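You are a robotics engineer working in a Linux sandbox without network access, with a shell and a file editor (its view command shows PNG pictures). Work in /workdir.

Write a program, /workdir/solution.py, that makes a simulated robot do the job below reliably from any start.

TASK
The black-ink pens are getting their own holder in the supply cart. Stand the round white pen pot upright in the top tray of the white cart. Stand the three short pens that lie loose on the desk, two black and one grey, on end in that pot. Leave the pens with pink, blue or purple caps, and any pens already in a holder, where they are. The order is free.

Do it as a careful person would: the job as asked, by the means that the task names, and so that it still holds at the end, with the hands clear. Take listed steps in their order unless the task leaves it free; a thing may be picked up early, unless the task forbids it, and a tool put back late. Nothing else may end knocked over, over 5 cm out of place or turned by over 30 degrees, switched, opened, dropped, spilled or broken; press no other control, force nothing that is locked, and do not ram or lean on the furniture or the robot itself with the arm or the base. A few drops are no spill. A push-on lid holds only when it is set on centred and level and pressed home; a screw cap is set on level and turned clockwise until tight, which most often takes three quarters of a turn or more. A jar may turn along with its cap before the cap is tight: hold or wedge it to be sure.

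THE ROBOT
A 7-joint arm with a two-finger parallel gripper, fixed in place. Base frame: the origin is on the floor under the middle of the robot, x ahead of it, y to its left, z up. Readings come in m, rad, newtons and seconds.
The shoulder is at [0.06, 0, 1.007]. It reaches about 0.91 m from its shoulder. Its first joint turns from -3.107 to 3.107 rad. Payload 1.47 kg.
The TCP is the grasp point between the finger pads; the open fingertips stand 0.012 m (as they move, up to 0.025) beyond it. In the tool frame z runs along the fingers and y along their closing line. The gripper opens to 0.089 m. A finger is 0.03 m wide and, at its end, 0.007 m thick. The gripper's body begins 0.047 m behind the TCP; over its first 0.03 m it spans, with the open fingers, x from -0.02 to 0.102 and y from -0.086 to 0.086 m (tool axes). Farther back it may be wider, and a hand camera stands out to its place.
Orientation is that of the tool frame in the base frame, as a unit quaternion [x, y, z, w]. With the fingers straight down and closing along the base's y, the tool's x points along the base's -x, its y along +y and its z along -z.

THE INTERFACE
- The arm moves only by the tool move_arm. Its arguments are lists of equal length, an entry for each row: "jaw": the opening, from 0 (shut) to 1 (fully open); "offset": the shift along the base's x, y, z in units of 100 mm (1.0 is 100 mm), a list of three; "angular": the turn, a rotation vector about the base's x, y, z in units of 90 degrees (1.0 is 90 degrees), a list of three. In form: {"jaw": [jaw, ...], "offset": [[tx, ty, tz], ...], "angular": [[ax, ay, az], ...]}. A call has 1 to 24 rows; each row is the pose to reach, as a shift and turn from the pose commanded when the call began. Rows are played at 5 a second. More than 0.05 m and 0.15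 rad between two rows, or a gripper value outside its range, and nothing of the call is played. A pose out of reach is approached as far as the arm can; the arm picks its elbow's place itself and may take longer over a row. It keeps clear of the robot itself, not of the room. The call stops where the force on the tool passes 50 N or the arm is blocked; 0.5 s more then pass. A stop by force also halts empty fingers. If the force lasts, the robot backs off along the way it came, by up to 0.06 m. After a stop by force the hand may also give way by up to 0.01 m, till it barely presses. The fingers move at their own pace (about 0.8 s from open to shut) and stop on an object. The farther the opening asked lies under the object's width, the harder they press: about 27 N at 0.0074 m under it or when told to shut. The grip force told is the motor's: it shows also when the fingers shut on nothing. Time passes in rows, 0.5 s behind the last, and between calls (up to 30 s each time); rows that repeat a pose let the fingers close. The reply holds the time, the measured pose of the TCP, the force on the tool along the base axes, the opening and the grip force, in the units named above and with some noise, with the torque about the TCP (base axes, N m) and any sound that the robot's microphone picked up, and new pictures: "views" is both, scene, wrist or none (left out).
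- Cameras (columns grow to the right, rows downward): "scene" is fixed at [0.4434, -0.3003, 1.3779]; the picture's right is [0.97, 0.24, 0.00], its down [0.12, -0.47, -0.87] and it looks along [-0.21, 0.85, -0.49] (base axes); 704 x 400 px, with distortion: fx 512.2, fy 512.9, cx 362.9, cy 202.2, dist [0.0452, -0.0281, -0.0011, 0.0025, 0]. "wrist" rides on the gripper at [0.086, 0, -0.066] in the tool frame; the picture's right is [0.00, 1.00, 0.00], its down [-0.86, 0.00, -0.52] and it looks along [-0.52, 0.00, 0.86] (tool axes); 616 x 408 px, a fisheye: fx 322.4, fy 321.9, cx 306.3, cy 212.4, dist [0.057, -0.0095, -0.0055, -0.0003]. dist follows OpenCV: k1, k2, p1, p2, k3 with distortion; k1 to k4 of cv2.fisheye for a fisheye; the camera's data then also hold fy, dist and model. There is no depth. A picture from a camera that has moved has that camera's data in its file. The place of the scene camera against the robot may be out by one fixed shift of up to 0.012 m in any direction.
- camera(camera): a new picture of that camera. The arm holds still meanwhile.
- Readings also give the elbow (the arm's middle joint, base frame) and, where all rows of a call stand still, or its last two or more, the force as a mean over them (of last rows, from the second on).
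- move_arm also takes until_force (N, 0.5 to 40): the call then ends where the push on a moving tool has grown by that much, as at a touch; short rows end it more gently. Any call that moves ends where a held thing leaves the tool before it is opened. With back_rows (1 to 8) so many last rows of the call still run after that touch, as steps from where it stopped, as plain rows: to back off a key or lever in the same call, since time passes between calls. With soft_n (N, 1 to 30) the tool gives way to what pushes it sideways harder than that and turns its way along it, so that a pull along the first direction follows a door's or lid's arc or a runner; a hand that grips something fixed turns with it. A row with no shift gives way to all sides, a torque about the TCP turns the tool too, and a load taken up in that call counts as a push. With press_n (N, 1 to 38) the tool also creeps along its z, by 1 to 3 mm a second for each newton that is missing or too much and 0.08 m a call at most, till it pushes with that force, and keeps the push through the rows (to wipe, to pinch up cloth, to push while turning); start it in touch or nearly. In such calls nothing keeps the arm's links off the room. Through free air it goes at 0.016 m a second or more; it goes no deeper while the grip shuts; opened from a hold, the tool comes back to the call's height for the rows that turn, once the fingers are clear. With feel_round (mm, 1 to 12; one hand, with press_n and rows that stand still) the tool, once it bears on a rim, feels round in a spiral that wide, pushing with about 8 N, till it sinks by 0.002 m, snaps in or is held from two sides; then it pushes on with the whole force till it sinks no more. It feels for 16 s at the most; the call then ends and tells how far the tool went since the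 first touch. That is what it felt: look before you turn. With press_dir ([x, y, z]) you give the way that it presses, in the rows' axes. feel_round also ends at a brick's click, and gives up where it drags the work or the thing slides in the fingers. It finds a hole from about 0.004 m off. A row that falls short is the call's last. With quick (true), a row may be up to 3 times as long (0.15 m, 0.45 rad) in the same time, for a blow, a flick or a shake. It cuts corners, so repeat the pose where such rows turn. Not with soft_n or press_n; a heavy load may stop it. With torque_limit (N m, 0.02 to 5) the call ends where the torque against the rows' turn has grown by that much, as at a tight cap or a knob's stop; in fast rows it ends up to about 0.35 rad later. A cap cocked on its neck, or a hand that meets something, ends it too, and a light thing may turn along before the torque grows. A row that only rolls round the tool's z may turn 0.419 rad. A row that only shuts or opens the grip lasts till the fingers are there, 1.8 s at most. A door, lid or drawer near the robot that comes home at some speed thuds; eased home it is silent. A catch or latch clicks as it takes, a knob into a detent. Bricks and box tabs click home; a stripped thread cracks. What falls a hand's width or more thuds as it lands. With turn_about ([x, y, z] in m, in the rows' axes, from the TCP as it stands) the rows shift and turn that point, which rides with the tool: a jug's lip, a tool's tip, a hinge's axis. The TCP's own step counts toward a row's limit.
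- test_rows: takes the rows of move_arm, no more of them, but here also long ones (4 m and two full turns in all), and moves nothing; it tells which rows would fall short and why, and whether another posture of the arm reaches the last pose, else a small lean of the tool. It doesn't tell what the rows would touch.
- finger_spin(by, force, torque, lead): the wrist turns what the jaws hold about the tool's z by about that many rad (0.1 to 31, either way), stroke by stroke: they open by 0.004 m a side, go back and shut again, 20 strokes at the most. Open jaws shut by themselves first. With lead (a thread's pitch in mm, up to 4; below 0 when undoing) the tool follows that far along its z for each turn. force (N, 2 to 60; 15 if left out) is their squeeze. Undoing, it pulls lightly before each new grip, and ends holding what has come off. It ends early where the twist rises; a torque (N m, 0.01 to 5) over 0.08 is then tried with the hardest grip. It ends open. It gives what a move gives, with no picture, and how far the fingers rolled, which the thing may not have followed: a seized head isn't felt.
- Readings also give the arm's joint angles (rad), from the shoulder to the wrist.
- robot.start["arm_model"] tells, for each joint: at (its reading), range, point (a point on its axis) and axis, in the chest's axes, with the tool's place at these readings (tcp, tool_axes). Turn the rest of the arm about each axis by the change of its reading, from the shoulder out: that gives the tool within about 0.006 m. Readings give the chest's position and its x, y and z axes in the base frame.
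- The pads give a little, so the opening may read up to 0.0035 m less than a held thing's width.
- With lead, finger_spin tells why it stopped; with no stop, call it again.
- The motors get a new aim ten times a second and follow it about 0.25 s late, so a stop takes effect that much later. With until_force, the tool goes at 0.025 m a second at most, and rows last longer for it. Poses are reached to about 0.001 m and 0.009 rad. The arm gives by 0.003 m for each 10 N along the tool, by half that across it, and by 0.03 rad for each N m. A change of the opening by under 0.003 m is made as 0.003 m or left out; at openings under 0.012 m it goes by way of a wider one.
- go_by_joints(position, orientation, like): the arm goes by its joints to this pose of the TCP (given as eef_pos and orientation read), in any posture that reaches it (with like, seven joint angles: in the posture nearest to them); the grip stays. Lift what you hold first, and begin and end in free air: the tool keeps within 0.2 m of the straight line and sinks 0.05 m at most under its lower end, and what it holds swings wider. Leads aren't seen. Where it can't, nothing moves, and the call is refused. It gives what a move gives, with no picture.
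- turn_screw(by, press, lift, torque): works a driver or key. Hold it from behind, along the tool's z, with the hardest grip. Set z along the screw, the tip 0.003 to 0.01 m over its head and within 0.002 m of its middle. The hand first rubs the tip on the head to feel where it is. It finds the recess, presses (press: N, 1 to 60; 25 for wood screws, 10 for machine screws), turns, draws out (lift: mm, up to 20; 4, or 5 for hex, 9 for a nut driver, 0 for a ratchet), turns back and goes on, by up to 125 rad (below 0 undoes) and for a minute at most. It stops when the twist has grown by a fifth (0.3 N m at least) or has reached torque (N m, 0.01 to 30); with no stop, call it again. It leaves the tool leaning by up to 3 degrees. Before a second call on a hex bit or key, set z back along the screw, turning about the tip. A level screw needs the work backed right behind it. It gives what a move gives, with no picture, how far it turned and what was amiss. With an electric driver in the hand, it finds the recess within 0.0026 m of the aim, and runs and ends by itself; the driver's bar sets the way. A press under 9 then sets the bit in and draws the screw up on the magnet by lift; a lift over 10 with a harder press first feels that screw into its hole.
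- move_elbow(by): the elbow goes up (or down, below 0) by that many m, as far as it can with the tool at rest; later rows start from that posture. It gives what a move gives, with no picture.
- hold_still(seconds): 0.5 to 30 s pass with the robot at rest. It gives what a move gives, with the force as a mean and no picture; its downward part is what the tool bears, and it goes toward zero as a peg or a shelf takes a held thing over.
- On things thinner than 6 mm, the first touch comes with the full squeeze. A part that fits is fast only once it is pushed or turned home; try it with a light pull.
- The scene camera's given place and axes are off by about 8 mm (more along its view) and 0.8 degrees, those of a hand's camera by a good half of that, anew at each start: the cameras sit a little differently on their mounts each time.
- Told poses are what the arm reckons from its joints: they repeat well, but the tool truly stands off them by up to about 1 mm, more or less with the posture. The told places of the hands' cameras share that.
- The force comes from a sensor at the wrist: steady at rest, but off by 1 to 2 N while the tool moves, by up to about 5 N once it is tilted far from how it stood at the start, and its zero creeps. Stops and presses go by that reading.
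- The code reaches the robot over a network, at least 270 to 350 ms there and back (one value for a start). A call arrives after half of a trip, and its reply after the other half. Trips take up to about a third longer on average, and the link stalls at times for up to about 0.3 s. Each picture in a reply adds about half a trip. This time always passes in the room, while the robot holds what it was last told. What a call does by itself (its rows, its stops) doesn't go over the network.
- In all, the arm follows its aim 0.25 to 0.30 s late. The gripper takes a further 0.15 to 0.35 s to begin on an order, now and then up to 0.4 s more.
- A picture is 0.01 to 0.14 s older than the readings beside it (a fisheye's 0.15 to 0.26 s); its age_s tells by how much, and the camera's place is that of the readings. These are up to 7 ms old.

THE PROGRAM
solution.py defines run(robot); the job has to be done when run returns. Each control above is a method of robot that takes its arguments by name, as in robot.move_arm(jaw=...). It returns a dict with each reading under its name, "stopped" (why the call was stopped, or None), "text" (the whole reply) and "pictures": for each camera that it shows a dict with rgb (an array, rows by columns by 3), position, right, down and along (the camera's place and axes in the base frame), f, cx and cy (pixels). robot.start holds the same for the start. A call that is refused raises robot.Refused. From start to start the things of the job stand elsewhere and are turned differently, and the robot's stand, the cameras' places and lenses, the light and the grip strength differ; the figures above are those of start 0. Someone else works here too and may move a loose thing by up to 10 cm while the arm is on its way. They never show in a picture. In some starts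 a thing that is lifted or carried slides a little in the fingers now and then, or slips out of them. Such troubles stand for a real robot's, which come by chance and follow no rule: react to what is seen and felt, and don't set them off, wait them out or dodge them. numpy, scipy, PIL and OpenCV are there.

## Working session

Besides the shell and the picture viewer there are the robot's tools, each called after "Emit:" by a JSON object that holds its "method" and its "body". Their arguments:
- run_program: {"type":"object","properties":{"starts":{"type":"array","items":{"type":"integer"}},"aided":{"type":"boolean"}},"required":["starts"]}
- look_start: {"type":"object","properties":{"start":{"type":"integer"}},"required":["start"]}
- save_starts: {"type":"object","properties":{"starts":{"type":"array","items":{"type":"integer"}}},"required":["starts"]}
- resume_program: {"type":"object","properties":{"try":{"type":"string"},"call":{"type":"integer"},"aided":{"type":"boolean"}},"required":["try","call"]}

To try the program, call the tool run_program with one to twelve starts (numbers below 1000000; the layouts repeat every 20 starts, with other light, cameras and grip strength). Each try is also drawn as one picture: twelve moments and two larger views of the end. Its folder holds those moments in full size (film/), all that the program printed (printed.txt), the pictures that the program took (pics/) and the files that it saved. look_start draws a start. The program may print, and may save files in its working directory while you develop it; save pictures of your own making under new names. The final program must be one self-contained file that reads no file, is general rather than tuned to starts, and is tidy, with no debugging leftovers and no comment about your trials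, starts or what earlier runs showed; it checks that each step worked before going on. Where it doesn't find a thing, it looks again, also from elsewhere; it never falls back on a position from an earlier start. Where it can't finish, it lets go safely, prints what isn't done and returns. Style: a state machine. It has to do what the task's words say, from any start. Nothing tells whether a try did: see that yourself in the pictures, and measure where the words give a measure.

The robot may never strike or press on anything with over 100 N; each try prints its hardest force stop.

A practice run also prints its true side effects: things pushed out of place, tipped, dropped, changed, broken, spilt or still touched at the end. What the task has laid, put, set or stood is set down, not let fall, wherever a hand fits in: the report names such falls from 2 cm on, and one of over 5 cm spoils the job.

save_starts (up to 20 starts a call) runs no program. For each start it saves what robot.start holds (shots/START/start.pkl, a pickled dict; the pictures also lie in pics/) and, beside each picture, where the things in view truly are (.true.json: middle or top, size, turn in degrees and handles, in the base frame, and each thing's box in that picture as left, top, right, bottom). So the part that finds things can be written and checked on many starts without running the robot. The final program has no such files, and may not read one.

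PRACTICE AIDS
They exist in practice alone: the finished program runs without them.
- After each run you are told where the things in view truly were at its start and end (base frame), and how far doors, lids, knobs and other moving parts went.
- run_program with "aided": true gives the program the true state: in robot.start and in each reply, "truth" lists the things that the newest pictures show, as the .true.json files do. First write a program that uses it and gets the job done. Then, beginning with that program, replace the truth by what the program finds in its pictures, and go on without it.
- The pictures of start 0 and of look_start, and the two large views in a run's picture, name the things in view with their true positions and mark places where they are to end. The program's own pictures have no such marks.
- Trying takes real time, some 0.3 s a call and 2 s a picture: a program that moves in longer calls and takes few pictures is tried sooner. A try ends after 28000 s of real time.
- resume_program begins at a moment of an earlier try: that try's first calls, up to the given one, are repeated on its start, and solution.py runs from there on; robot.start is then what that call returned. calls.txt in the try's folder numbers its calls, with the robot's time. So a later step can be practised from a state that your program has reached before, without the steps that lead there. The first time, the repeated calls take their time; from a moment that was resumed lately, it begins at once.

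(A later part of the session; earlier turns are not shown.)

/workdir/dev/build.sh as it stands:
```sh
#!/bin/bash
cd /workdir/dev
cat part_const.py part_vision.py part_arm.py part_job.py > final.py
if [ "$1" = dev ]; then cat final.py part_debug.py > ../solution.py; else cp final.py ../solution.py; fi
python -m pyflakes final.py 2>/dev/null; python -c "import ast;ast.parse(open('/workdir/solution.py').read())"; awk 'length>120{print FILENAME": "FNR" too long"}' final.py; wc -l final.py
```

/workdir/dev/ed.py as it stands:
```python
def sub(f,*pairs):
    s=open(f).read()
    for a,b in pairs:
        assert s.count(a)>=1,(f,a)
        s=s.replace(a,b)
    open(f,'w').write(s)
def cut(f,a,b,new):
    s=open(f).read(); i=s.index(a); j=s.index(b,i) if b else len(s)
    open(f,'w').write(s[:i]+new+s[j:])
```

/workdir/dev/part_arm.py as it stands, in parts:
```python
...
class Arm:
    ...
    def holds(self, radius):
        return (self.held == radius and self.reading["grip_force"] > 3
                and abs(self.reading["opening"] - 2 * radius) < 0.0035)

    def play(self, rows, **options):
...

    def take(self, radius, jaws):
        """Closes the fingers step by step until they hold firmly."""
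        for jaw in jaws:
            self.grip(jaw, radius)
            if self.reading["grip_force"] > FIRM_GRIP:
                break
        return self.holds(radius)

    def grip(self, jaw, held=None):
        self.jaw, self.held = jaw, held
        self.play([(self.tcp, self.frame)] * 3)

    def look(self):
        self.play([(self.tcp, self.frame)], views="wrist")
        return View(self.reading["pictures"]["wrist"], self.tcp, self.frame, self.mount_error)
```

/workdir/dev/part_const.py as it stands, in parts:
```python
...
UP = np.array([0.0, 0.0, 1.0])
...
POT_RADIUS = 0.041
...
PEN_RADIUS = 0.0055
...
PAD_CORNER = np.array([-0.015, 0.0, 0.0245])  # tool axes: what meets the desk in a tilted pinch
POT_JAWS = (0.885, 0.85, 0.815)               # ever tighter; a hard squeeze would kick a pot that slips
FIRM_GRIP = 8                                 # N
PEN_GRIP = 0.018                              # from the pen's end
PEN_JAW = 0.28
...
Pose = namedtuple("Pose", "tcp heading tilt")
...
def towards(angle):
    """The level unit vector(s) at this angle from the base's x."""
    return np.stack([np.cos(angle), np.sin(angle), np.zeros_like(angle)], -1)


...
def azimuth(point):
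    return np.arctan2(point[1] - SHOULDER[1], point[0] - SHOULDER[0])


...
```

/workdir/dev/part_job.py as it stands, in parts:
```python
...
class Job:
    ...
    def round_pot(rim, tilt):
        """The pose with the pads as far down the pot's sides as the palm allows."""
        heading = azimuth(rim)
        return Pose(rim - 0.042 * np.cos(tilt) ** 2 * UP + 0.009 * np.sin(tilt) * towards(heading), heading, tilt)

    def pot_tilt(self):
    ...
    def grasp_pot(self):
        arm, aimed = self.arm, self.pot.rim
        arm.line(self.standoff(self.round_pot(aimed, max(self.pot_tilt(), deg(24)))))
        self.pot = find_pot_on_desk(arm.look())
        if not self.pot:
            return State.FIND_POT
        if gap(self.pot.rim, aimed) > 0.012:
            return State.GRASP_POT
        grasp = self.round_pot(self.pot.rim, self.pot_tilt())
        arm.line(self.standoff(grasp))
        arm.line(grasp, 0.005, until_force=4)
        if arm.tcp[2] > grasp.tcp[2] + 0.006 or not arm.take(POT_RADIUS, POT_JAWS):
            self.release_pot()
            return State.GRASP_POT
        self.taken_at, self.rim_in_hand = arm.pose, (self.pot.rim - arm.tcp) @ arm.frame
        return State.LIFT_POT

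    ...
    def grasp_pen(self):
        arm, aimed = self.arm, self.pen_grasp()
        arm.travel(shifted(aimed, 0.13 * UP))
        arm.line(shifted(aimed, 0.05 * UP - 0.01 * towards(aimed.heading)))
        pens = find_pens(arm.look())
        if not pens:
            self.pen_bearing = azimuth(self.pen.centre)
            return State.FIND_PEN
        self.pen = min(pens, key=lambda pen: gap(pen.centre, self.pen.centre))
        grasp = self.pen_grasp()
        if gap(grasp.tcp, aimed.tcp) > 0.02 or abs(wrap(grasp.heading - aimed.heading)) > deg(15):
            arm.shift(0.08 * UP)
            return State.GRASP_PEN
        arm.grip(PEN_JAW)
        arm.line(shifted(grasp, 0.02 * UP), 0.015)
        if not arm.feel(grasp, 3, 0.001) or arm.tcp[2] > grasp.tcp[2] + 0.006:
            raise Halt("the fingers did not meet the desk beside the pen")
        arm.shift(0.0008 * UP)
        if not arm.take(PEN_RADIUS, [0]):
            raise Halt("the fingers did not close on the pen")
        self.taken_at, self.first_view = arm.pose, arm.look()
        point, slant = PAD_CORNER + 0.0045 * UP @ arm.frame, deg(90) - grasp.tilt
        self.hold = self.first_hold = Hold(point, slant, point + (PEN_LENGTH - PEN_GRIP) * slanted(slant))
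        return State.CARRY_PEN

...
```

```bash
cd /workdir/dev; cat > /tmp/e.py <<'EOF'
from ed import *
sub('part_const.py',
("""POT_JAWS = (0.885, 0.85, 0.815)               # ever tighter; a hard squeeze would kick a pot that slips
FIRM_GRIP = 8                                 # N
""","""POT_JAW = 0.865                               # a moderate squeeze on the thin wall
"""))
sub('part_arm.py',
("""        return (self.held == radius and self.reading["grip_force"] > 3
                and abs(self.reading["opening"] - 2 * radius) < 0.0035)
""","""        return self.held == radius and abs(self.reading["opening"] - 2 * radius) < 0.0035
"""),
("""    def take(self, radius, jaws):
        \"\"\"Closes the fingers step by step until they hold firmly.\"\"\"
        for jaw in jaws:
            self.grip(jaw, radius)
            if self.reading["grip_force"] > FIRM_GRIP:
                break
        return self.holds(radius)

    def grip(self, jaw, held=None):
        self.jaw, self.held = jaw, held
        self.play([(self.tcp, self.frame)] * 3)
""","""    def grip(self, jaw, held=None):
        self.jaw, self.held = jaw, held
        self.play([(self.tcp, self.frame)] * 3)

    def take(self, radius, jaw):
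        self.grip(jaw, radius)
        return self.holds(radius)
"""))
sub('part_job.py',
("""        heading = azimuth(rim)
        return Pose(rim - 0.042 * np.cos(tilt) ** 2 * UP + 0.009 * np.sin(tilt) * towards(heading), heading, tilt)
""","""        heading, depth = azimuth(rim), min(0.036, 0.041 * np.cos(tilt) ** 2)
        return Pose(rim - depth * UP + 0.009 * np.sin(tilt) * towards(heading), heading, tilt)
"""),
("arm.take(POT_RADIUS, POT_JAWS)","arm.take(POT_RADIUS, POT_JAW)"),
("arm.take(PEN_RADIUS, [0])","arm.take(PEN_RADIUS, 0)"))
EOF
PYTHONPATH=. python /tmp/e.py && ./build.sh dev; cat summ.py
```

```text
996 final.py
import sys,re,glob,numpy as np
AB=dict(survey='S',find_tray='Ft',find_pot='Fp',grasp_pot='Gp',lift_pot='Lp',carry_pot='Cp',check_pot='Kp',find_pen='f',grasp_pen='g',carry_pen='c',aim_pen='a',insert_pen='i',check_pens='k',put_back='PUTBACK',recover='RECOVER')
for d in sorted(sum([glob.glob(f'/workdir/runs/{a}*') for a in sys.argv[1:]],[])):
    out=[]; t=''
    for l in open(d+'/out.txt'):
        if l.startswith('STATE'): out.append(AB.get(l.split()[1],l.split()[1]))
        elif l.startswith('!!'): out.append('<'+l[3:70].strip()+'>')
        elif '> count_pens' in l: out[-1]+=l.split()[-1]
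        elif '> sag' in l:
            if abs(float(l.split()[-1]))>0.007: out.append(f'sag{float(l.split()[-1])*1000:.0f}')
        elif '> track_pen' in l:
            m=re.search(r'slant=\((.*?)\), tip=\(\[(.*?)\]',l)
            if not m: out.append('?')
            elif abs(np.degrees(float(m[1]))-45)>6: out.append(f'slant{np.degrees(float(m[1])):.0f}')
        elif l.startswith('Traceback'): out.append('CRASH')
        elif re.match(r'   \d',l):
            t=l.split()[0]
            if 'thud' in l: out.append('THUD')
    print(d.split('/')[-1],t,' '.join(out))
```

Emit:
{"method": "run_program", "body": {"starts": [40,41,42,43,44,45,46,47,48,49,50,51], "aided": false}}

```text
start 40: the program ran to its end; ended at 109 s after 47 calls; force stops 0; side effects: pen pot tipped; picture: runs/019_start40/film.png
truly, at the start (base frame, m): pen pot middle [0.491, 0.637, 0.809], turned -87.0 degrees; cart top tray top [0.0, 0.6, 0.692], turned 0.0 degrees; drawing pen middle [0.45, 0.362, 0.766], turned 0.0 degrees; drawing pen middle [0.53, 0.392, 0.766], turned 0.0 degrees; fineliner middle [0.6, 0.389, 0.765], turned 0.0 degrees; drawing pen cap middle [0.45, 0.418, 0.766], turned 0.0 degrees; drawing pen cap middle [0.53, 0.448, 0.766], turned 0.0 degrees; brush pen cap middle [0.178, 0.593, 0.855], turned 15.0 degrees; brush pen cap middle [0.193, 0.607, 0.855], turned 80.0 degrees; brush pen cap middle [0.164, 0.593, 0.855], turned -50.0 degrees; brush pen cap middle [0.178, 0.607, 0.855], turned -23.0 degrees; brush pen cap middle [0.193, 0.622, 0.855], turned -129.0 degrees; fineliner cap middle [0.6, 0.443, 0.766], turned 0.0 degrees; brush pen cap middle [0.149, 0.593, 0.855], turned 5.0 degrees; brush pen cap middle [0.164, 0.607, 0.855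], turned 85.0 degrees; brush pen cap middle [0.135, 0.593, 0.855], turned -50.0 degrees
truly, at the end (base frame, m): pen pot middle [-0.024, 0.823, 0.04], turned -6.0 degrees; cart top tray top [0.0, 0.6, 0.692], turned 0.0 degrees; drawing pen middle [0.45, 0.362, 0.766], turned 0.0 degrees; drawing pen middle [0.53, 0.392, 0.766], turned 0.0 degrees; fineliner middle [0.6, 0.389, 0.765], turned 0.0 degrees; drawing pen cap middle [0.45, 0.418, 0.766], turned 0.0 degrees
truly, parts that move: sliding door slides from -790 (shut) to 0 (open) mm: -0 at the start, -0 to -0 on the way, -0 at the end
CARRY_POT: stopped in row 4: the held thing left the tool; the commanded pose is now the m
Not finished: the pot, standing upright, was not found.
The pot does not stand in the tray.
3 of the 3 pens do not stand in the pot.

start 41: the program ran to its end; ended at 306 s after 123 calls; force stops 0; side effects: none; picture: runs/019_start41/film.png
truly, at the start (base frame, m): pen pot middle [0.471, 0.623, 0.809], turned -83.0 degrees; cart top tray top [0.0, 0.55, 0.692], turned 0.0 degrees; drawing pen middle [0.45, 0.312, 0.766], turned 0.0 degrees; drawing pen middle [0.53, 0.342, 0.766], turned 0.0 degrees; fineliner middle [0.6, 0.339, 0.765], turned 0.0 degrees; brush pen cap middle [0.178, 0.543, 0.855], turned 15.0 degrees; brush pen cap middle [0.164, 0.543, 0.855], turned -50.0 degrees; brush pen cap middle [0.149, 0.543, 0.855], turned 5.0 degrees; brush pen cap middle [0.135, 0.543, 0.855], turned -50.0 degrees; brush pen cap middle [0.193, 0.557, 0.855], turned 80.0 degrees; brush pen cap middle [0.178, 0.557, 0.855], turned -23.0 degrees; brush pen cap middle [0.164, 0.557, 0.855], turned 85.0 degrees; brush pen cap middle [0.115, 0.543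, 0.855], turned 5.0 degrees; brush pen cap middle [0.135, 0.557, 0.855], turned -70.0 degrees; brush pen cap middle [0.149, 0.562, 0.855], turned -72.0 degrees; brush pen cap middle [0.193, 0.572, 0.855], turned -129.0 degrees
truly, at the end (base frame, m): pen pot middle [-0.055, 0.551, 0.741], turned -36.0 degrees; drawing pen middle [-0.046, 0.564, 0.764], turned 143.0 degrees; drawing pen middle [-0.044, 0.553, 0.763], turned 116.0 degrees; fineliner middle [-0.032, 0.543, 0.768], turned 103.0 degrees; brush pen cap middle [0.056, 0.557, 0.855], turned -58.0 degrees; brush pen cap middle [0.056, 0.572, 0.855], turned -57.0 degrees; brush pen cap middle [0.056, 0.586, 0.855], turned -84.0 degrees; brush pen cap middle [0.056, 0.605, 0.855], turned -104.0 degrees; brush pen cap middle [0.071, 0.543, 0.855], turned -75.0 degrees; brush pen cap middle [0.071, 0.562, 0.855], turned 18.0 degrees; brush pen cap middle [0.071, 0.576, 0.855], turned 0.0 degrees; brush pen cap middle [0.056, 0.62, 0.855], turned -125.0 degrees; brush pen cap middle [0.071, 0.591, 0.855], turned -125.0 degrees; brush pen cap middle [0.071, 0.605, 0.855], turned 84.0 degrees; brush pen cap middle [0.056, 0.634, 0.855], turned -96.0 degrees; brush pen cap middle [0.086, 0.543, 0.855], turned -105.0 degrees
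The pot slid in the fingers; taking it anew.
The pot stands in the top tray with the three pens in it.

start 42: the program ran to its end; ended at 284 s after 112 calls; force stops 0; side effects: none; picture: runs/019_start42/film.png
truly, at the start (base frame, m): pen pot middle [0.691, 0.177, 0.809], turned -133.0 degrees; cart top tray top [0.424, 0.495, 0.692], turned -45.0 degrees; drawing pen middle [0.574, 0.009, 0.766], turned -45.0 degrees; drawing pen middle [0.652, -0.027, 0.766], turned -45.0 degrees; fineliner middle [0.7, -0.078, 0.765], turned -45.0 degrees; drawing pen cap middle [0.614, 0.049, 0.766], turned -45.0 degrees
truly, at the end (base frame, m): pen pot middle [0.379, 0.54, 0.741], turned -90.0 degrees; cart top tray top [0.424, 0.495, 0.692], turned -45.0 degrees; drawing pen middle [0.395, 0.548, 0.765], turned 96.0 degrees; drawing pen middle [0.391, 0.537, 0.763], turned 82.0 degrees; fineliner middle [0.386, 0.525, 0.762], turned 49.0 degrees; brush pen cap middle [0.469, 0.461, 0.855], turned -103.0 degrees; brush pen cap middle [0.479, 0.471, 0.855], turned -102.0 degrees; brush pen cap middle [0.489, 0.481, 0.855], turned -129.0 degrees; brush pen cap middle [0.469, 0.44, 0.855], turned -120.0 degrees; brush pen cap middle [0.483, 0.454, 0.855], turned -27.0 degrees; brush pen cap middle [0.493, 0.464, 0.855], turned -45.0 degrees; brush pen cap middle [0.503, 0.495, 0.855], turned -149.0 degrees; brush pen cap middle [0.479, 0.429, 0.855], turned -150.0 degrees; brush pen cap middle [0.503, 0.474, 0.855], turned -170.0 degrees; brush pen cap middle [0.513, 0.505, 0.855], turned -170.0 degrees; brush pen cap middle [0.5, 0.45, 0.855], turned -82.0 degrees
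The pot stands in the top tray with the three pens in it.

start 43: the program ran to its end; ended at 80 s after 26 calls; force stops 0; side effects: none; picture: runs/019_start43/film.png
truly, at the start (base frame, m): pen pot middle [0.786, 0.083, 0.809], turned -180.0 degrees; cart top tray top [0.389, 0.46, 0.692], turned -45.0 degrees; drawing pen middle [0.539, -0.027, 0.766], turned -45.0 degrees; drawing pen middle [0.617, -0.062, 0.766], turned -45.0 degrees; fineliner middle [0.664, -0.113, 0.765], turned -45.0 degrees; drawing pen cap middle [0.578, 0.013, 0.766], turned -45.0 degrees; fineliner cap middle [0.702, -0.075, 0.766], turned -45.0 degrees; drawing pen cap middle [0.656, -0.022, 0.766], turned -45.0 degrees
truly, at the end (base frame, m): pen pot middle [0.786, 0.083, 0.809], turned -180.0 degrees; drawing pen middle [0.539, -0.027, 0.766], turned -45.0 degrees; drawing pen middle [0.617, -0.062, 0.766], turned -45.0 degrees; fineliner middle [0.664, -0.113, 0.765], turned -45.0 degrees
Not finished: the cart's top tray was not found.
The pot does not stand in the tray.
3 of the 3 pens do not stand in the pot.

start 44: the program ran to its end; ended at 282 s after 112 calls; force stops 0; side effects: none; picture: runs/019_start44/film.png
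truly, at the start (base frame, m): pen pot middle [0.582, 0.576, 0.809], turned 20.0 degrees; cart top tray top [0.05, 0.55, 0.692], turned 0.0 degrees; drawing pen middle [0.5, 0.312, 0.766], turned 0.0 degrees; drawing pen middle [0.58, 0.342, 0.766], turned 0.0 degrees; fineliner middle [0.65, 0.339, 0.765], turned 0.0 degrees; brush pen cap middle [0.136, 0.543, 0.855], turned -105.0 degrees; brush pen cap middle [0.15, 0.543, 0.855], turned -35.0 degrees; brush pen cap middle [0.121, 0.543, 0.855], turned -75.0 degrees; brush pen cap middle [0.165, 0.543, 0.855], turned 5.0 degrees; brush pen cap middle [0.185, 0.543, 0.855], turned -50.0 degrees; brush pen cap middle [0.199, 0.543, 0.855], turned 5.0 degrees; brush pen cap middle [0.214, 0.543, 0.855], turned -50.0 degrees; brush pen cap middle [0.141, 0.557, 0.855], turned -9.0 degrees; brush pen cap middle [0.155, 0.557, 0.855], turned -160.0 degrees; brush pen cap middle [0.17, 0.557, 0.855], turned -46.0 degrees; brush pen cap middle [0.106, 0.557, 0.855], turned -58.0 degrees
truly, at the end (base frame, m): pen pot middle [-0.008, 0.554, 0.741], turned 69.0 degrees; drawing pen middle [0.001, 0.57, 0.765], turned 126.0 degrees; drawing pen middle [0.004, 0.557, 0.763], turned 120.0 degrees; fineliner middle [0.012, 0.547, 0.765], turned 99.0 degrees; brush pen cap middle [0.106, 0.557, 0.855], turned -58.0 degrees; brush pen cap middle [0.106, 0.572, 0.855], turned -57.0 degrees; brush pen cap middle [0.106, 0.586, 0.855], turned -84.0 degrees; brush pen cap middle [0.106, 0.605, 0.855], turned -104.0 degrees; brush pen cap middle [0.121, 0.543, 0.855], turned -75.0 degrees; brush pen cap middle [0.121, 0.562, 0.855], turned 18.0 degrees; brush pen cap middle [0.121, 0.576, 0.855], turned 0.0 degrees; brush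 pen cap middle [0.106, 0.62, 0.855], turned -125.0 degrees; brush pen cap middle [0.121, 0.591, 0.855], turned -125.0 degrees; brush pen cap middle [0.121, 0.605, 0.855], turned 84.0 degrees; brush pen cap middle [0.106, 0.634, 0.855], turned -96.0 degrees; brush pen cap middle [0.136, 0.543, 0.855], turned -105.0 degrees
The pot stands in the top tray with the three pens in it.

start 45: the program ran to its end; ended at 280 s after 112 calls; force stops 0; side effects: none; picture: runs/019_start45/film.png
truly, at the start (base frame, m): pen pot middle [0.588, 0.635, 0.809], turned -178.0 degrees; cart top tray top [0.05, 0.65, 0.692], turned 0.0 degrees; drawing pen middle [0.5, 0.412, 0.766], turned 0.0 degrees; drawing pen middle [0.58, 0.442, 0.766], turned 0.0 degrees; fineliner middle [0.65, 0.439, 0.765], turned 0.0 degrees; drawing pen cap middle [0.5, 0.468, 0.766], turned 0.0 degrees
truly, at the end (base frame, m): pen pot middle [-0.018, 0.644, 0.741], turned -132.0 degrees; drawing pen middle [-0.007, 0.65, 0.763], turned 121.0 degrees; drawing pen middle [-0.006, 0.663, 0.768], turned 117.0 degrees; fineliner middle [0.003, 0.639, 0.765], turned 96.0 degrees; brush pen cap middle [0.106, 0.657, 0.855], turned -58.0 degrees; brush pen cap middle [0.106, 0.672, 0.855], turned -57.0 degrees; brush pen cap middle [0.121, 0.643, 0.855], turned -75.0 degrees; brush pen cap middle [0.106, 0.686, 0.855], turned -84.0 degrees; brush pen cap middle [0.121, 0.662, 0.855], turned 18.0 degrees; brush pen cap middle [0.121, 0.676, 0.855], turned 0.0 degrees; brush pen cap middle [0.136, 0.643, 0.855], turned -105.0 degrees; brush pen cap middle [0.106, 0.705, 0.855], turned -104.0 degrees; brush pen cap middle [0.121, 0.691, 0.855], turned -125.0 degrees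; brush pen cap middle [0.141, 0.657, 0.855], turned -9.0 degrees; brush pen cap middle [0.136, 0.672, 0.855], turned -37.0 degrees; brush pen cap middle [0.106, 0.72, 0.855], turned -125.0 degrees
The pot stands in the top tray with the three pens in it.

start 46: the program ran to its end; ended at 293 s after 115 calls; force stops 0; side effects: none; picture: runs/019_start46/film.png
truly, at the start (base frame, m): pen pot middle [0.558, 0.646, 0.809], turned -113.0 degrees; cart top tray top [0.0, 0.6, 0.692], turned 0.0 degrees; drawing pen middle [0.45, 0.362, 0.766], turned 0.0 degrees; drawing pen middle [0.53, 0.392, 0.766], turned 0.0 degrees; fineliner middle [0.6, 0.389, 0.765], turned 0.0 degrees; brush pen cap middle [0.071, 0.593, 0.855], turned -75.0 degrees; brush pen cap middle [0.056, 0.607, 0.855], turned -58.0 degrees; brush pen cap middle [0.086, 0.593, 0.855], turned -105.0 degrees; brush pen cap middle [0.071, 0.612, 0.855], turned 18.0 degrees; brush pen cap middle [0.056, 0.622, 0.855], turned -57.0 degrees; brush pen cap middle [0.1, 0.593, 0.855], turned -35.0 degrees; brush pen cap middle [0.091, 0.607, 0.855], turned -9.0 degrees; brush pen cap middle [0.071, 0.626, 0.855], turned 0.0 degrees; brush pen cap middle [0.115, 0.593, 0.855], turned 5.0 degrees; brush pen cap middle [0.056, 0.636, 0.855], turned -84.0 degrees; brush pen cap middle [0.086, 0.622, 0.855], turned -37.0 degrees
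truly, at the end (base frame, m): pen pot middle [-0.064, 0.601, 0.741], turned -64.0 degrees; drawing pen middle [-0.052, 0.603, 0.763], turned 127.0 degrees; drawing pen middle [-0.056, 0.614, 0.764], turned 134.0 degrees; fineliner middle [-0.048, 0.593, 0.763], turned 93.0 degrees; brush pen cap middle [0.056, 0.607, 0.855], turned -58.0 degrees; brush pen cap middle [0.056, 0.622, 0.855], turned -57.0 degrees; brush pen cap middle [0.056, 0.636, 0.855], turned -84.0 degrees; brush pen cap middle [0.071, 0.593, 0.855], turned -75.0 degrees; brush pen cap middle [0.071, 0.612, 0.855], turned 18.0 degrees; brush pen cap middle [0.056, 0.655, 0.855], turned -104.0 degrees; brush pen cap middle [0.071, 0.626, 0.855], turned 0.0 degrees; brush pen cap middle [0.056, 0.67, 0.855], turned -125.0 degrees; brush pen cap middle [0.071, 0.641, 0.855], turned -125.0 degrees; brush pen cap middle [0.086, 0.593, 0.855], turned -105.0 degrees; brush pen cap middle [0.071, 0.655, 0.855], turned 84.0 degrees; brush pen cap middle [0.056, 0.684, 0.855], turned -96.0 degrees
The pot stands in the top tray with the three pens in it.

start 47: the program ran to its end; ended at 295 s after 124 calls; force stops 0; side effects: none; picture: runs/019_start47/film.png
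truly, at the start (base frame, m): pen pot middle [0.448, 0.66, 0.809], turned 68.0 degrees; cart top tray top [0.0, 0.65, 0.692], turned 0.0 degrees; drawing pen middle [0.45, 0.412, 0.766], turned 0.0 degrees; drawing pen middle [0.53, 0.442, 0.766], turned 0.0 degrees; fineliner middle [0.6, 0.439, 0.765], turned 0.0 degrees; brush pen cap middle [0.071, 0.643, 0.855], turned -75.0 degrees; brush pen cap middle [0.086, 0.643, 0.855], turned -105.0 degrees; brush pen cap middle [0.056, 0.657, 0.855], turned -58.0 degrees; brush pen cap middle [0.1, 0.643, 0.855], turned -35.0 degrees; brush pen cap middle [0.071, 0.662, 0.855], turned 18.0 degrees; brush pen cap middle [0.115, 0.643, 0.855], turned 5.0 degrees; brush pen cap middle [0.056, 0.672, 0.855], turned -57.0 degrees; brush pen cap middle [0.091, 0.657, 0.855], turned -9.0 degrees; brush pen cap middle [0.105, 0.657, 0.855], turned -160.0 degrees; brush pen cap middle [0.071, 0.676, 0.855], turned 0.0 degrees; brush pen cap middle [0.086, 0.672, 0.855], turned -37.0 degrees
truly, at the end (base frame, m): pen pot middle [-0.07, 0.643, 0.741], turned 108.0 degrees; drawing pen middle [-0.059, 0.649, 0.763], turned 127.0 degrees; drawing pen middle [-0.058, 0.663, 0.769], turned 120.0 degrees; fineliner middle [-0.048, 0.641, 0.766], turned 94.0 degrees; brush pen cap middle [0.056, 0.657, 0.855], turned -58.0 degrees; brush pen cap middle [0.071, 0.643, 0.855], turned -75.0 degrees; brush pen cap middle [0.056, 0.672, 0.855], turned -57.0 degrees; brush pen cap middle [0.071, 0.662, 0.855], turned 18.0 degrees; brush pen cap middle [0.056, 0.686, 0.855], turned -84.0 degrees; brush pen cap middle [0.086, 0.643, 0.855], turned -105.0 degrees; brush pen cap middle [0.071, 0.676, 0.855], turned 0.0 degrees; brush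 pen cap middle [0.056, 0.705, 0.855], turned -104.0 degrees; brush pen cap middle [0.071, 0.691, 0.855], turned -125.0 degrees; brush pen cap middle [0.091, 0.657, 0.855], turned -9.0 degrees; brush pen cap middle [0.086, 0.672, 0.855], turned -37.0 degrees; brush pen cap middle [0.1, 0.643, 0.855], turned -35.0 degrees
SURVEY: the arm fell short of its aim
The pot stands in the top tray with the three pens in it.

start 48: the program ran to its end; ended at 329 s after 124 calls; force stops 0; side effects: none; picture: runs/019_start48/film.png
truly, at the start (base frame, m): pen pot middle [0.427, 0.611, 0.809], turned 98.0 degrees; cart top tray top [0.0, 0.65, 0.692], turned 0.0 degrees; drawing pen middle [0.45, 0.412, 0.766], turned 0.0 degrees; drawing pen middle [0.53, 0.442, 0.766], turned 0.0 degrees; fineliner middle [0.6, 0.439, 0.765], turned 0.0 degrees
truly, at the end (base frame, m): pen pot middle [-0.068, 0.65, 0.741], turned 140.0 degrees; cart top tray top [0.0, 0.65, 0.692], turned 0.0 degrees; drawing pen middle [-0.056, 0.651, 0.763], turned 146.0 degrees; drawing pen middle [-0.059, 0.662, 0.764], turned 137.0 degrees; fineliner middle [-0.047, 0.64, 0.767], turned 110.0 degrees; brush pen cap middle [0.056, 0.657, 0.855], turned -58.0 degrees; brush pen cap middle [0.071, 0.643, 0.855], turned -75.0 degrees; brush pen cap middle [0.056, 0.672, 0.855], turned -57.0 degrees; brush pen cap middle [0.071, 0.662, 0.855], turned 18.0 degrees; brush pen cap middle [0.056, 0.686, 0.855], turned -84.0 degrees; brush pen cap middle [0.086, 0.643, 0.855], turned -105.0 degrees; brush pen cap middle [0.071, 0.676, 0.855], turned 0.0 degrees; brush pen cap middle [0.056, 0.705, 0.855], turned -104.0 degrees; brush pen cap middle [0.071, 0.691,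 0.855], turned -125.0 degrees; brush pen cap middle [0.091, 0.657, 0.855], turned -9.0 degrees; brush pen cap middle [0.086, 0.672, 0.855], turned -37.0 degrees
The pot stands in the top tray with the three pens in it.

start 49: the program ran to its end; ended at 312 s after 122 calls; force stops 0; side effects: none; picture: runs/019_start49/film.png
truly, at the start (base frame, m): pen pot middle [0.57, 0.526, 0.809], turned 66.0 degrees; cart top tray top [0.0, 0.55, 0.692], turned 0.0 degrees; drawing pen middle [0.45, 0.312, 0.766], turned 0.0 degrees; drawing pen middle [0.53, 0.342, 0.766], turned 0.0 degrees; fineliner middle [0.6, 0.339, 0.765], turned 0.0 degrees; brush pen cap middle [0.178, 0.543, 0.855], turned 15.0 degrees; brush pen cap middle [0.193, 0.557, 0.855], turned 80.0 degrees; brush pen cap middle [0.164, 0.543, 0.855], turned -50.0 degrees; brush pen cap middle [0.178, 0.557, 0.855], turned -23.0 degrees; brush pen cap middle [0.193, 0.572, 0.855], turned -129.0 degrees; brush pen cap middle [0.149, 0.543, 0.855], turned 5.0 degrees; brush pen cap middle [0.164, 0.557, 0.855], turned 85.0 degrees; brush pen cap middle [0.178, 0.576, 0.855], turned -160.0 degrees; brush pen cap middle [0.193, 0.586, 0.855], turned 39.0 degrees; brush pen cap middle [0.135, 0.543, 0.855], turned -50.0 degrees; brush pen cap middle [0.164, 0.572, 0.855], turned 5.0 degrees
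truly, at the end (base frame, m): pen pot middle [-0.057, 0.553, 0.741], turned 128.0 degrees; cart top tray top [0.0, 0.55, 0.692], turned 0.0 degrees; drawing pen middle [-0.046, 0.557, 0.763], turned 123.0 degrees; drawing pen middle [-0.045, 0.57, 0.768], turned 121.0 degrees; fineliner middle [-0.042, 0.545, 0.762], turned 89.0 degrees; brush pen cap middle [0.056, 0.557, 0.855], turned -58.0 degrees; brush pen cap middle [0.056, 0.572, 0.855], turned -57.0 degrees; brush pen cap middle [0.056, 0.586, 0.855], turned -84.0 degrees; brush pen cap middle [0.056, 0.605, 0.855], turned -104.0 degrees; brush pen cap middle [0.071, 0.543, 0.855], turned -75.0 degrees; brush pen cap middle [0.071, 0.562, 0.855], turned 18.0 degrees; brush pen cap middle [0.071, 0.576, 0.855], turned 0.0 degrees; brush pen cap middle [0.056, 0.62, 0.855], turned -125.0 degrees; brush pen cap middle [0.071, 0.591, 0.855], turned -125.0 degrees; brush pen cap middle [0.071, 0.605, 0.855], turned 84.0 degrees; brush pen cap middle [0.056, 0.634, 0.855], turned -96.0 degrees
The pot slid in the fingers; taking it anew.
The pot stands in the top tray with the three pens in it.

start 50: the program ran to its end; ended at 310 s after 128 calls; force stops 0; side effects: none; picture: runs/019_start50/film.png
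truly, at the start (base frame, m): pen pot middle [0.399, 0.628, 0.809], turned 166.0 degrees; cart top tray top [0.0, 0.65, 0.692], turned 0.0 degrees; drawing pen middle [0.45, 0.412, 0.766], turned 0.0 degrees; drawing pen middle [0.53, 0.442, 0.766], turned 0.0 degrees; fineliner middle [0.6, 0.439, 0.765], turned 0.0 degrees; brush pen cap middle [0.115, 0.643, 0.855], turned 5.0 degrees; brush pen cap middle [0.135, 0.643, 0.855], turned -50.0 degrees; brush pen cap middle [0.1, 0.643, 0.855], turned -35.0 degrees; brush pen cap middle [0.149, 0.643, 0.855], turned 5.0 degrees; brush pen cap middle [0.086, 0.643, 0.855], turned -105.0 degrees; brush pen cap middle [0.164, 0.643, 0.855], turned -50.0 degrees; brush pen cap middle [0.071, 0.643, 0.855], turned -75.0 degrees; brush pen cap middle [0.178, 0.643, 0.855], turned 15.0 degrees; brush pen cap middle [0.12, 0.657, 0.855], turned -46.0 degrees; brush pen cap middle [0.135, 0.657, 0.855], turned -70.0 degrees; brush pen cap middle [0.105, 0.657, 0.855], turned -160.0 degrees
truly, at the end (base frame, m): pen pot middle [-0.067, 0.649, 0.741], turned -160.0 degrees; cart top tray top [0.0, 0.65, 0.692], turned 0.0 degrees; drawing pen middle [-0.055, 0.652, 0.763], turned 120.0 degrees; drawing pen middle [-0.059, 0.663, 0.764], turned 134.0 degrees; fineliner middle [-0.046, 0.642, 0.766], turned 96.0 degrees; brush pen cap middle [0.056, 0.657, 0.855], turned -58.0 degrees; brush pen cap middle [0.071, 0.643, 0.855], turned -75.0 degrees; brush pen cap middle [0.056, 0.672, 0.855], turned -57.0 degrees; brush pen cap middle [0.071, 0.662, 0.855], turned 18.0 degrees; brush pen cap middle [0.056, 0.686, 0.855], turned -84.0 degrees; brush pen cap middle [0.086, 0.643, 0.855], turned -105.0 degrees; brush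 pen cap middle [0.071, 0.676, 0.855], turned 0.0 degrees; brush pen cap middle [0.056, 0.705, 0.855], turned -104.0 degrees; brush pen cap middle [0.071, 0.691, 0.855], turned -125.0 degrees; brush pen cap middle [0.091, 0.657, 0.855], turned -9.0 degrees; brush pen cap middle [0.086, 0.672, 0.855], turned -37.0 degrees
LIFT_POT: stopped in row 4: the held thing left the tool; the commanded pose is now the me
The pot stands in the top tray with the three pens in it.

start 51: the program ran to its end; ended at 303 s after 120 calls; force stops 0; side effects: none; picture: runs/019_start51/film.png
truly, at the start (base frame, m): pen pot middle [0.572, 0.635, 0.809], turned -142.0 degrees; cart top tray top [0.05, 0.65, 0.692], turned 0.0 degrees; drawing pen middle [0.5, 0.412, 0.766], turned 0.0 degrees; drawing pen middle [0.58, 0.442, 0.766], turned 0.0 degrees; fineliner middle [0.65, 0.439, 0.765], turned 0.0 degrees
truly, at the end (base frame, m): pen pot middle [-0.015, 0.65, 0.741], turned -94.0 degrees; drawing pen middle [-0.003, 0.649, 0.763], turned 133.0 degrees; drawing pen middle [-0.005, 0.661, 0.764], turned 141.0 degrees; fineliner middle [0.006, 0.639, 0.767], turned 92.0 degrees; brush pen cap middle [0.106, 0.657, 0.855], turned -58.0 degrees; brush pen cap middle [0.106, 0.672, 0.855], turned -57.0 degrees; brush pen cap middle [0.121, 0.643, 0.855], turned -75.0 degrees; brush pen cap middle [0.106, 0.686, 0.855], turned -84.0 degrees; brush pen cap middle [0.121, 0.662, 0.855], turned 18.0 degrees; brush pen cap middle [0.121, 0.676, 0.855], turned 0.0 degrees; brush pen cap middle [0.136, 0.643, 0.855], turned -105.0 degrees; brush pen cap middle [0.106, 0.705, 0.855], turned -104.0 degrees; brush pen cap middle [0.121, 0.691, 0.855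], turned -125.0 degrees; brush pen cap middle [0.141, 0.657, 0.855], turned -9.0 degrees; brush pen cap middle [0.136, 0.672, 0.855], turned -37.0 degrees; brush pen cap middle [0.106, 0.72, 0.855], turned -125.0 degrees
The pot stands in the top tray with the three pens in it.
```

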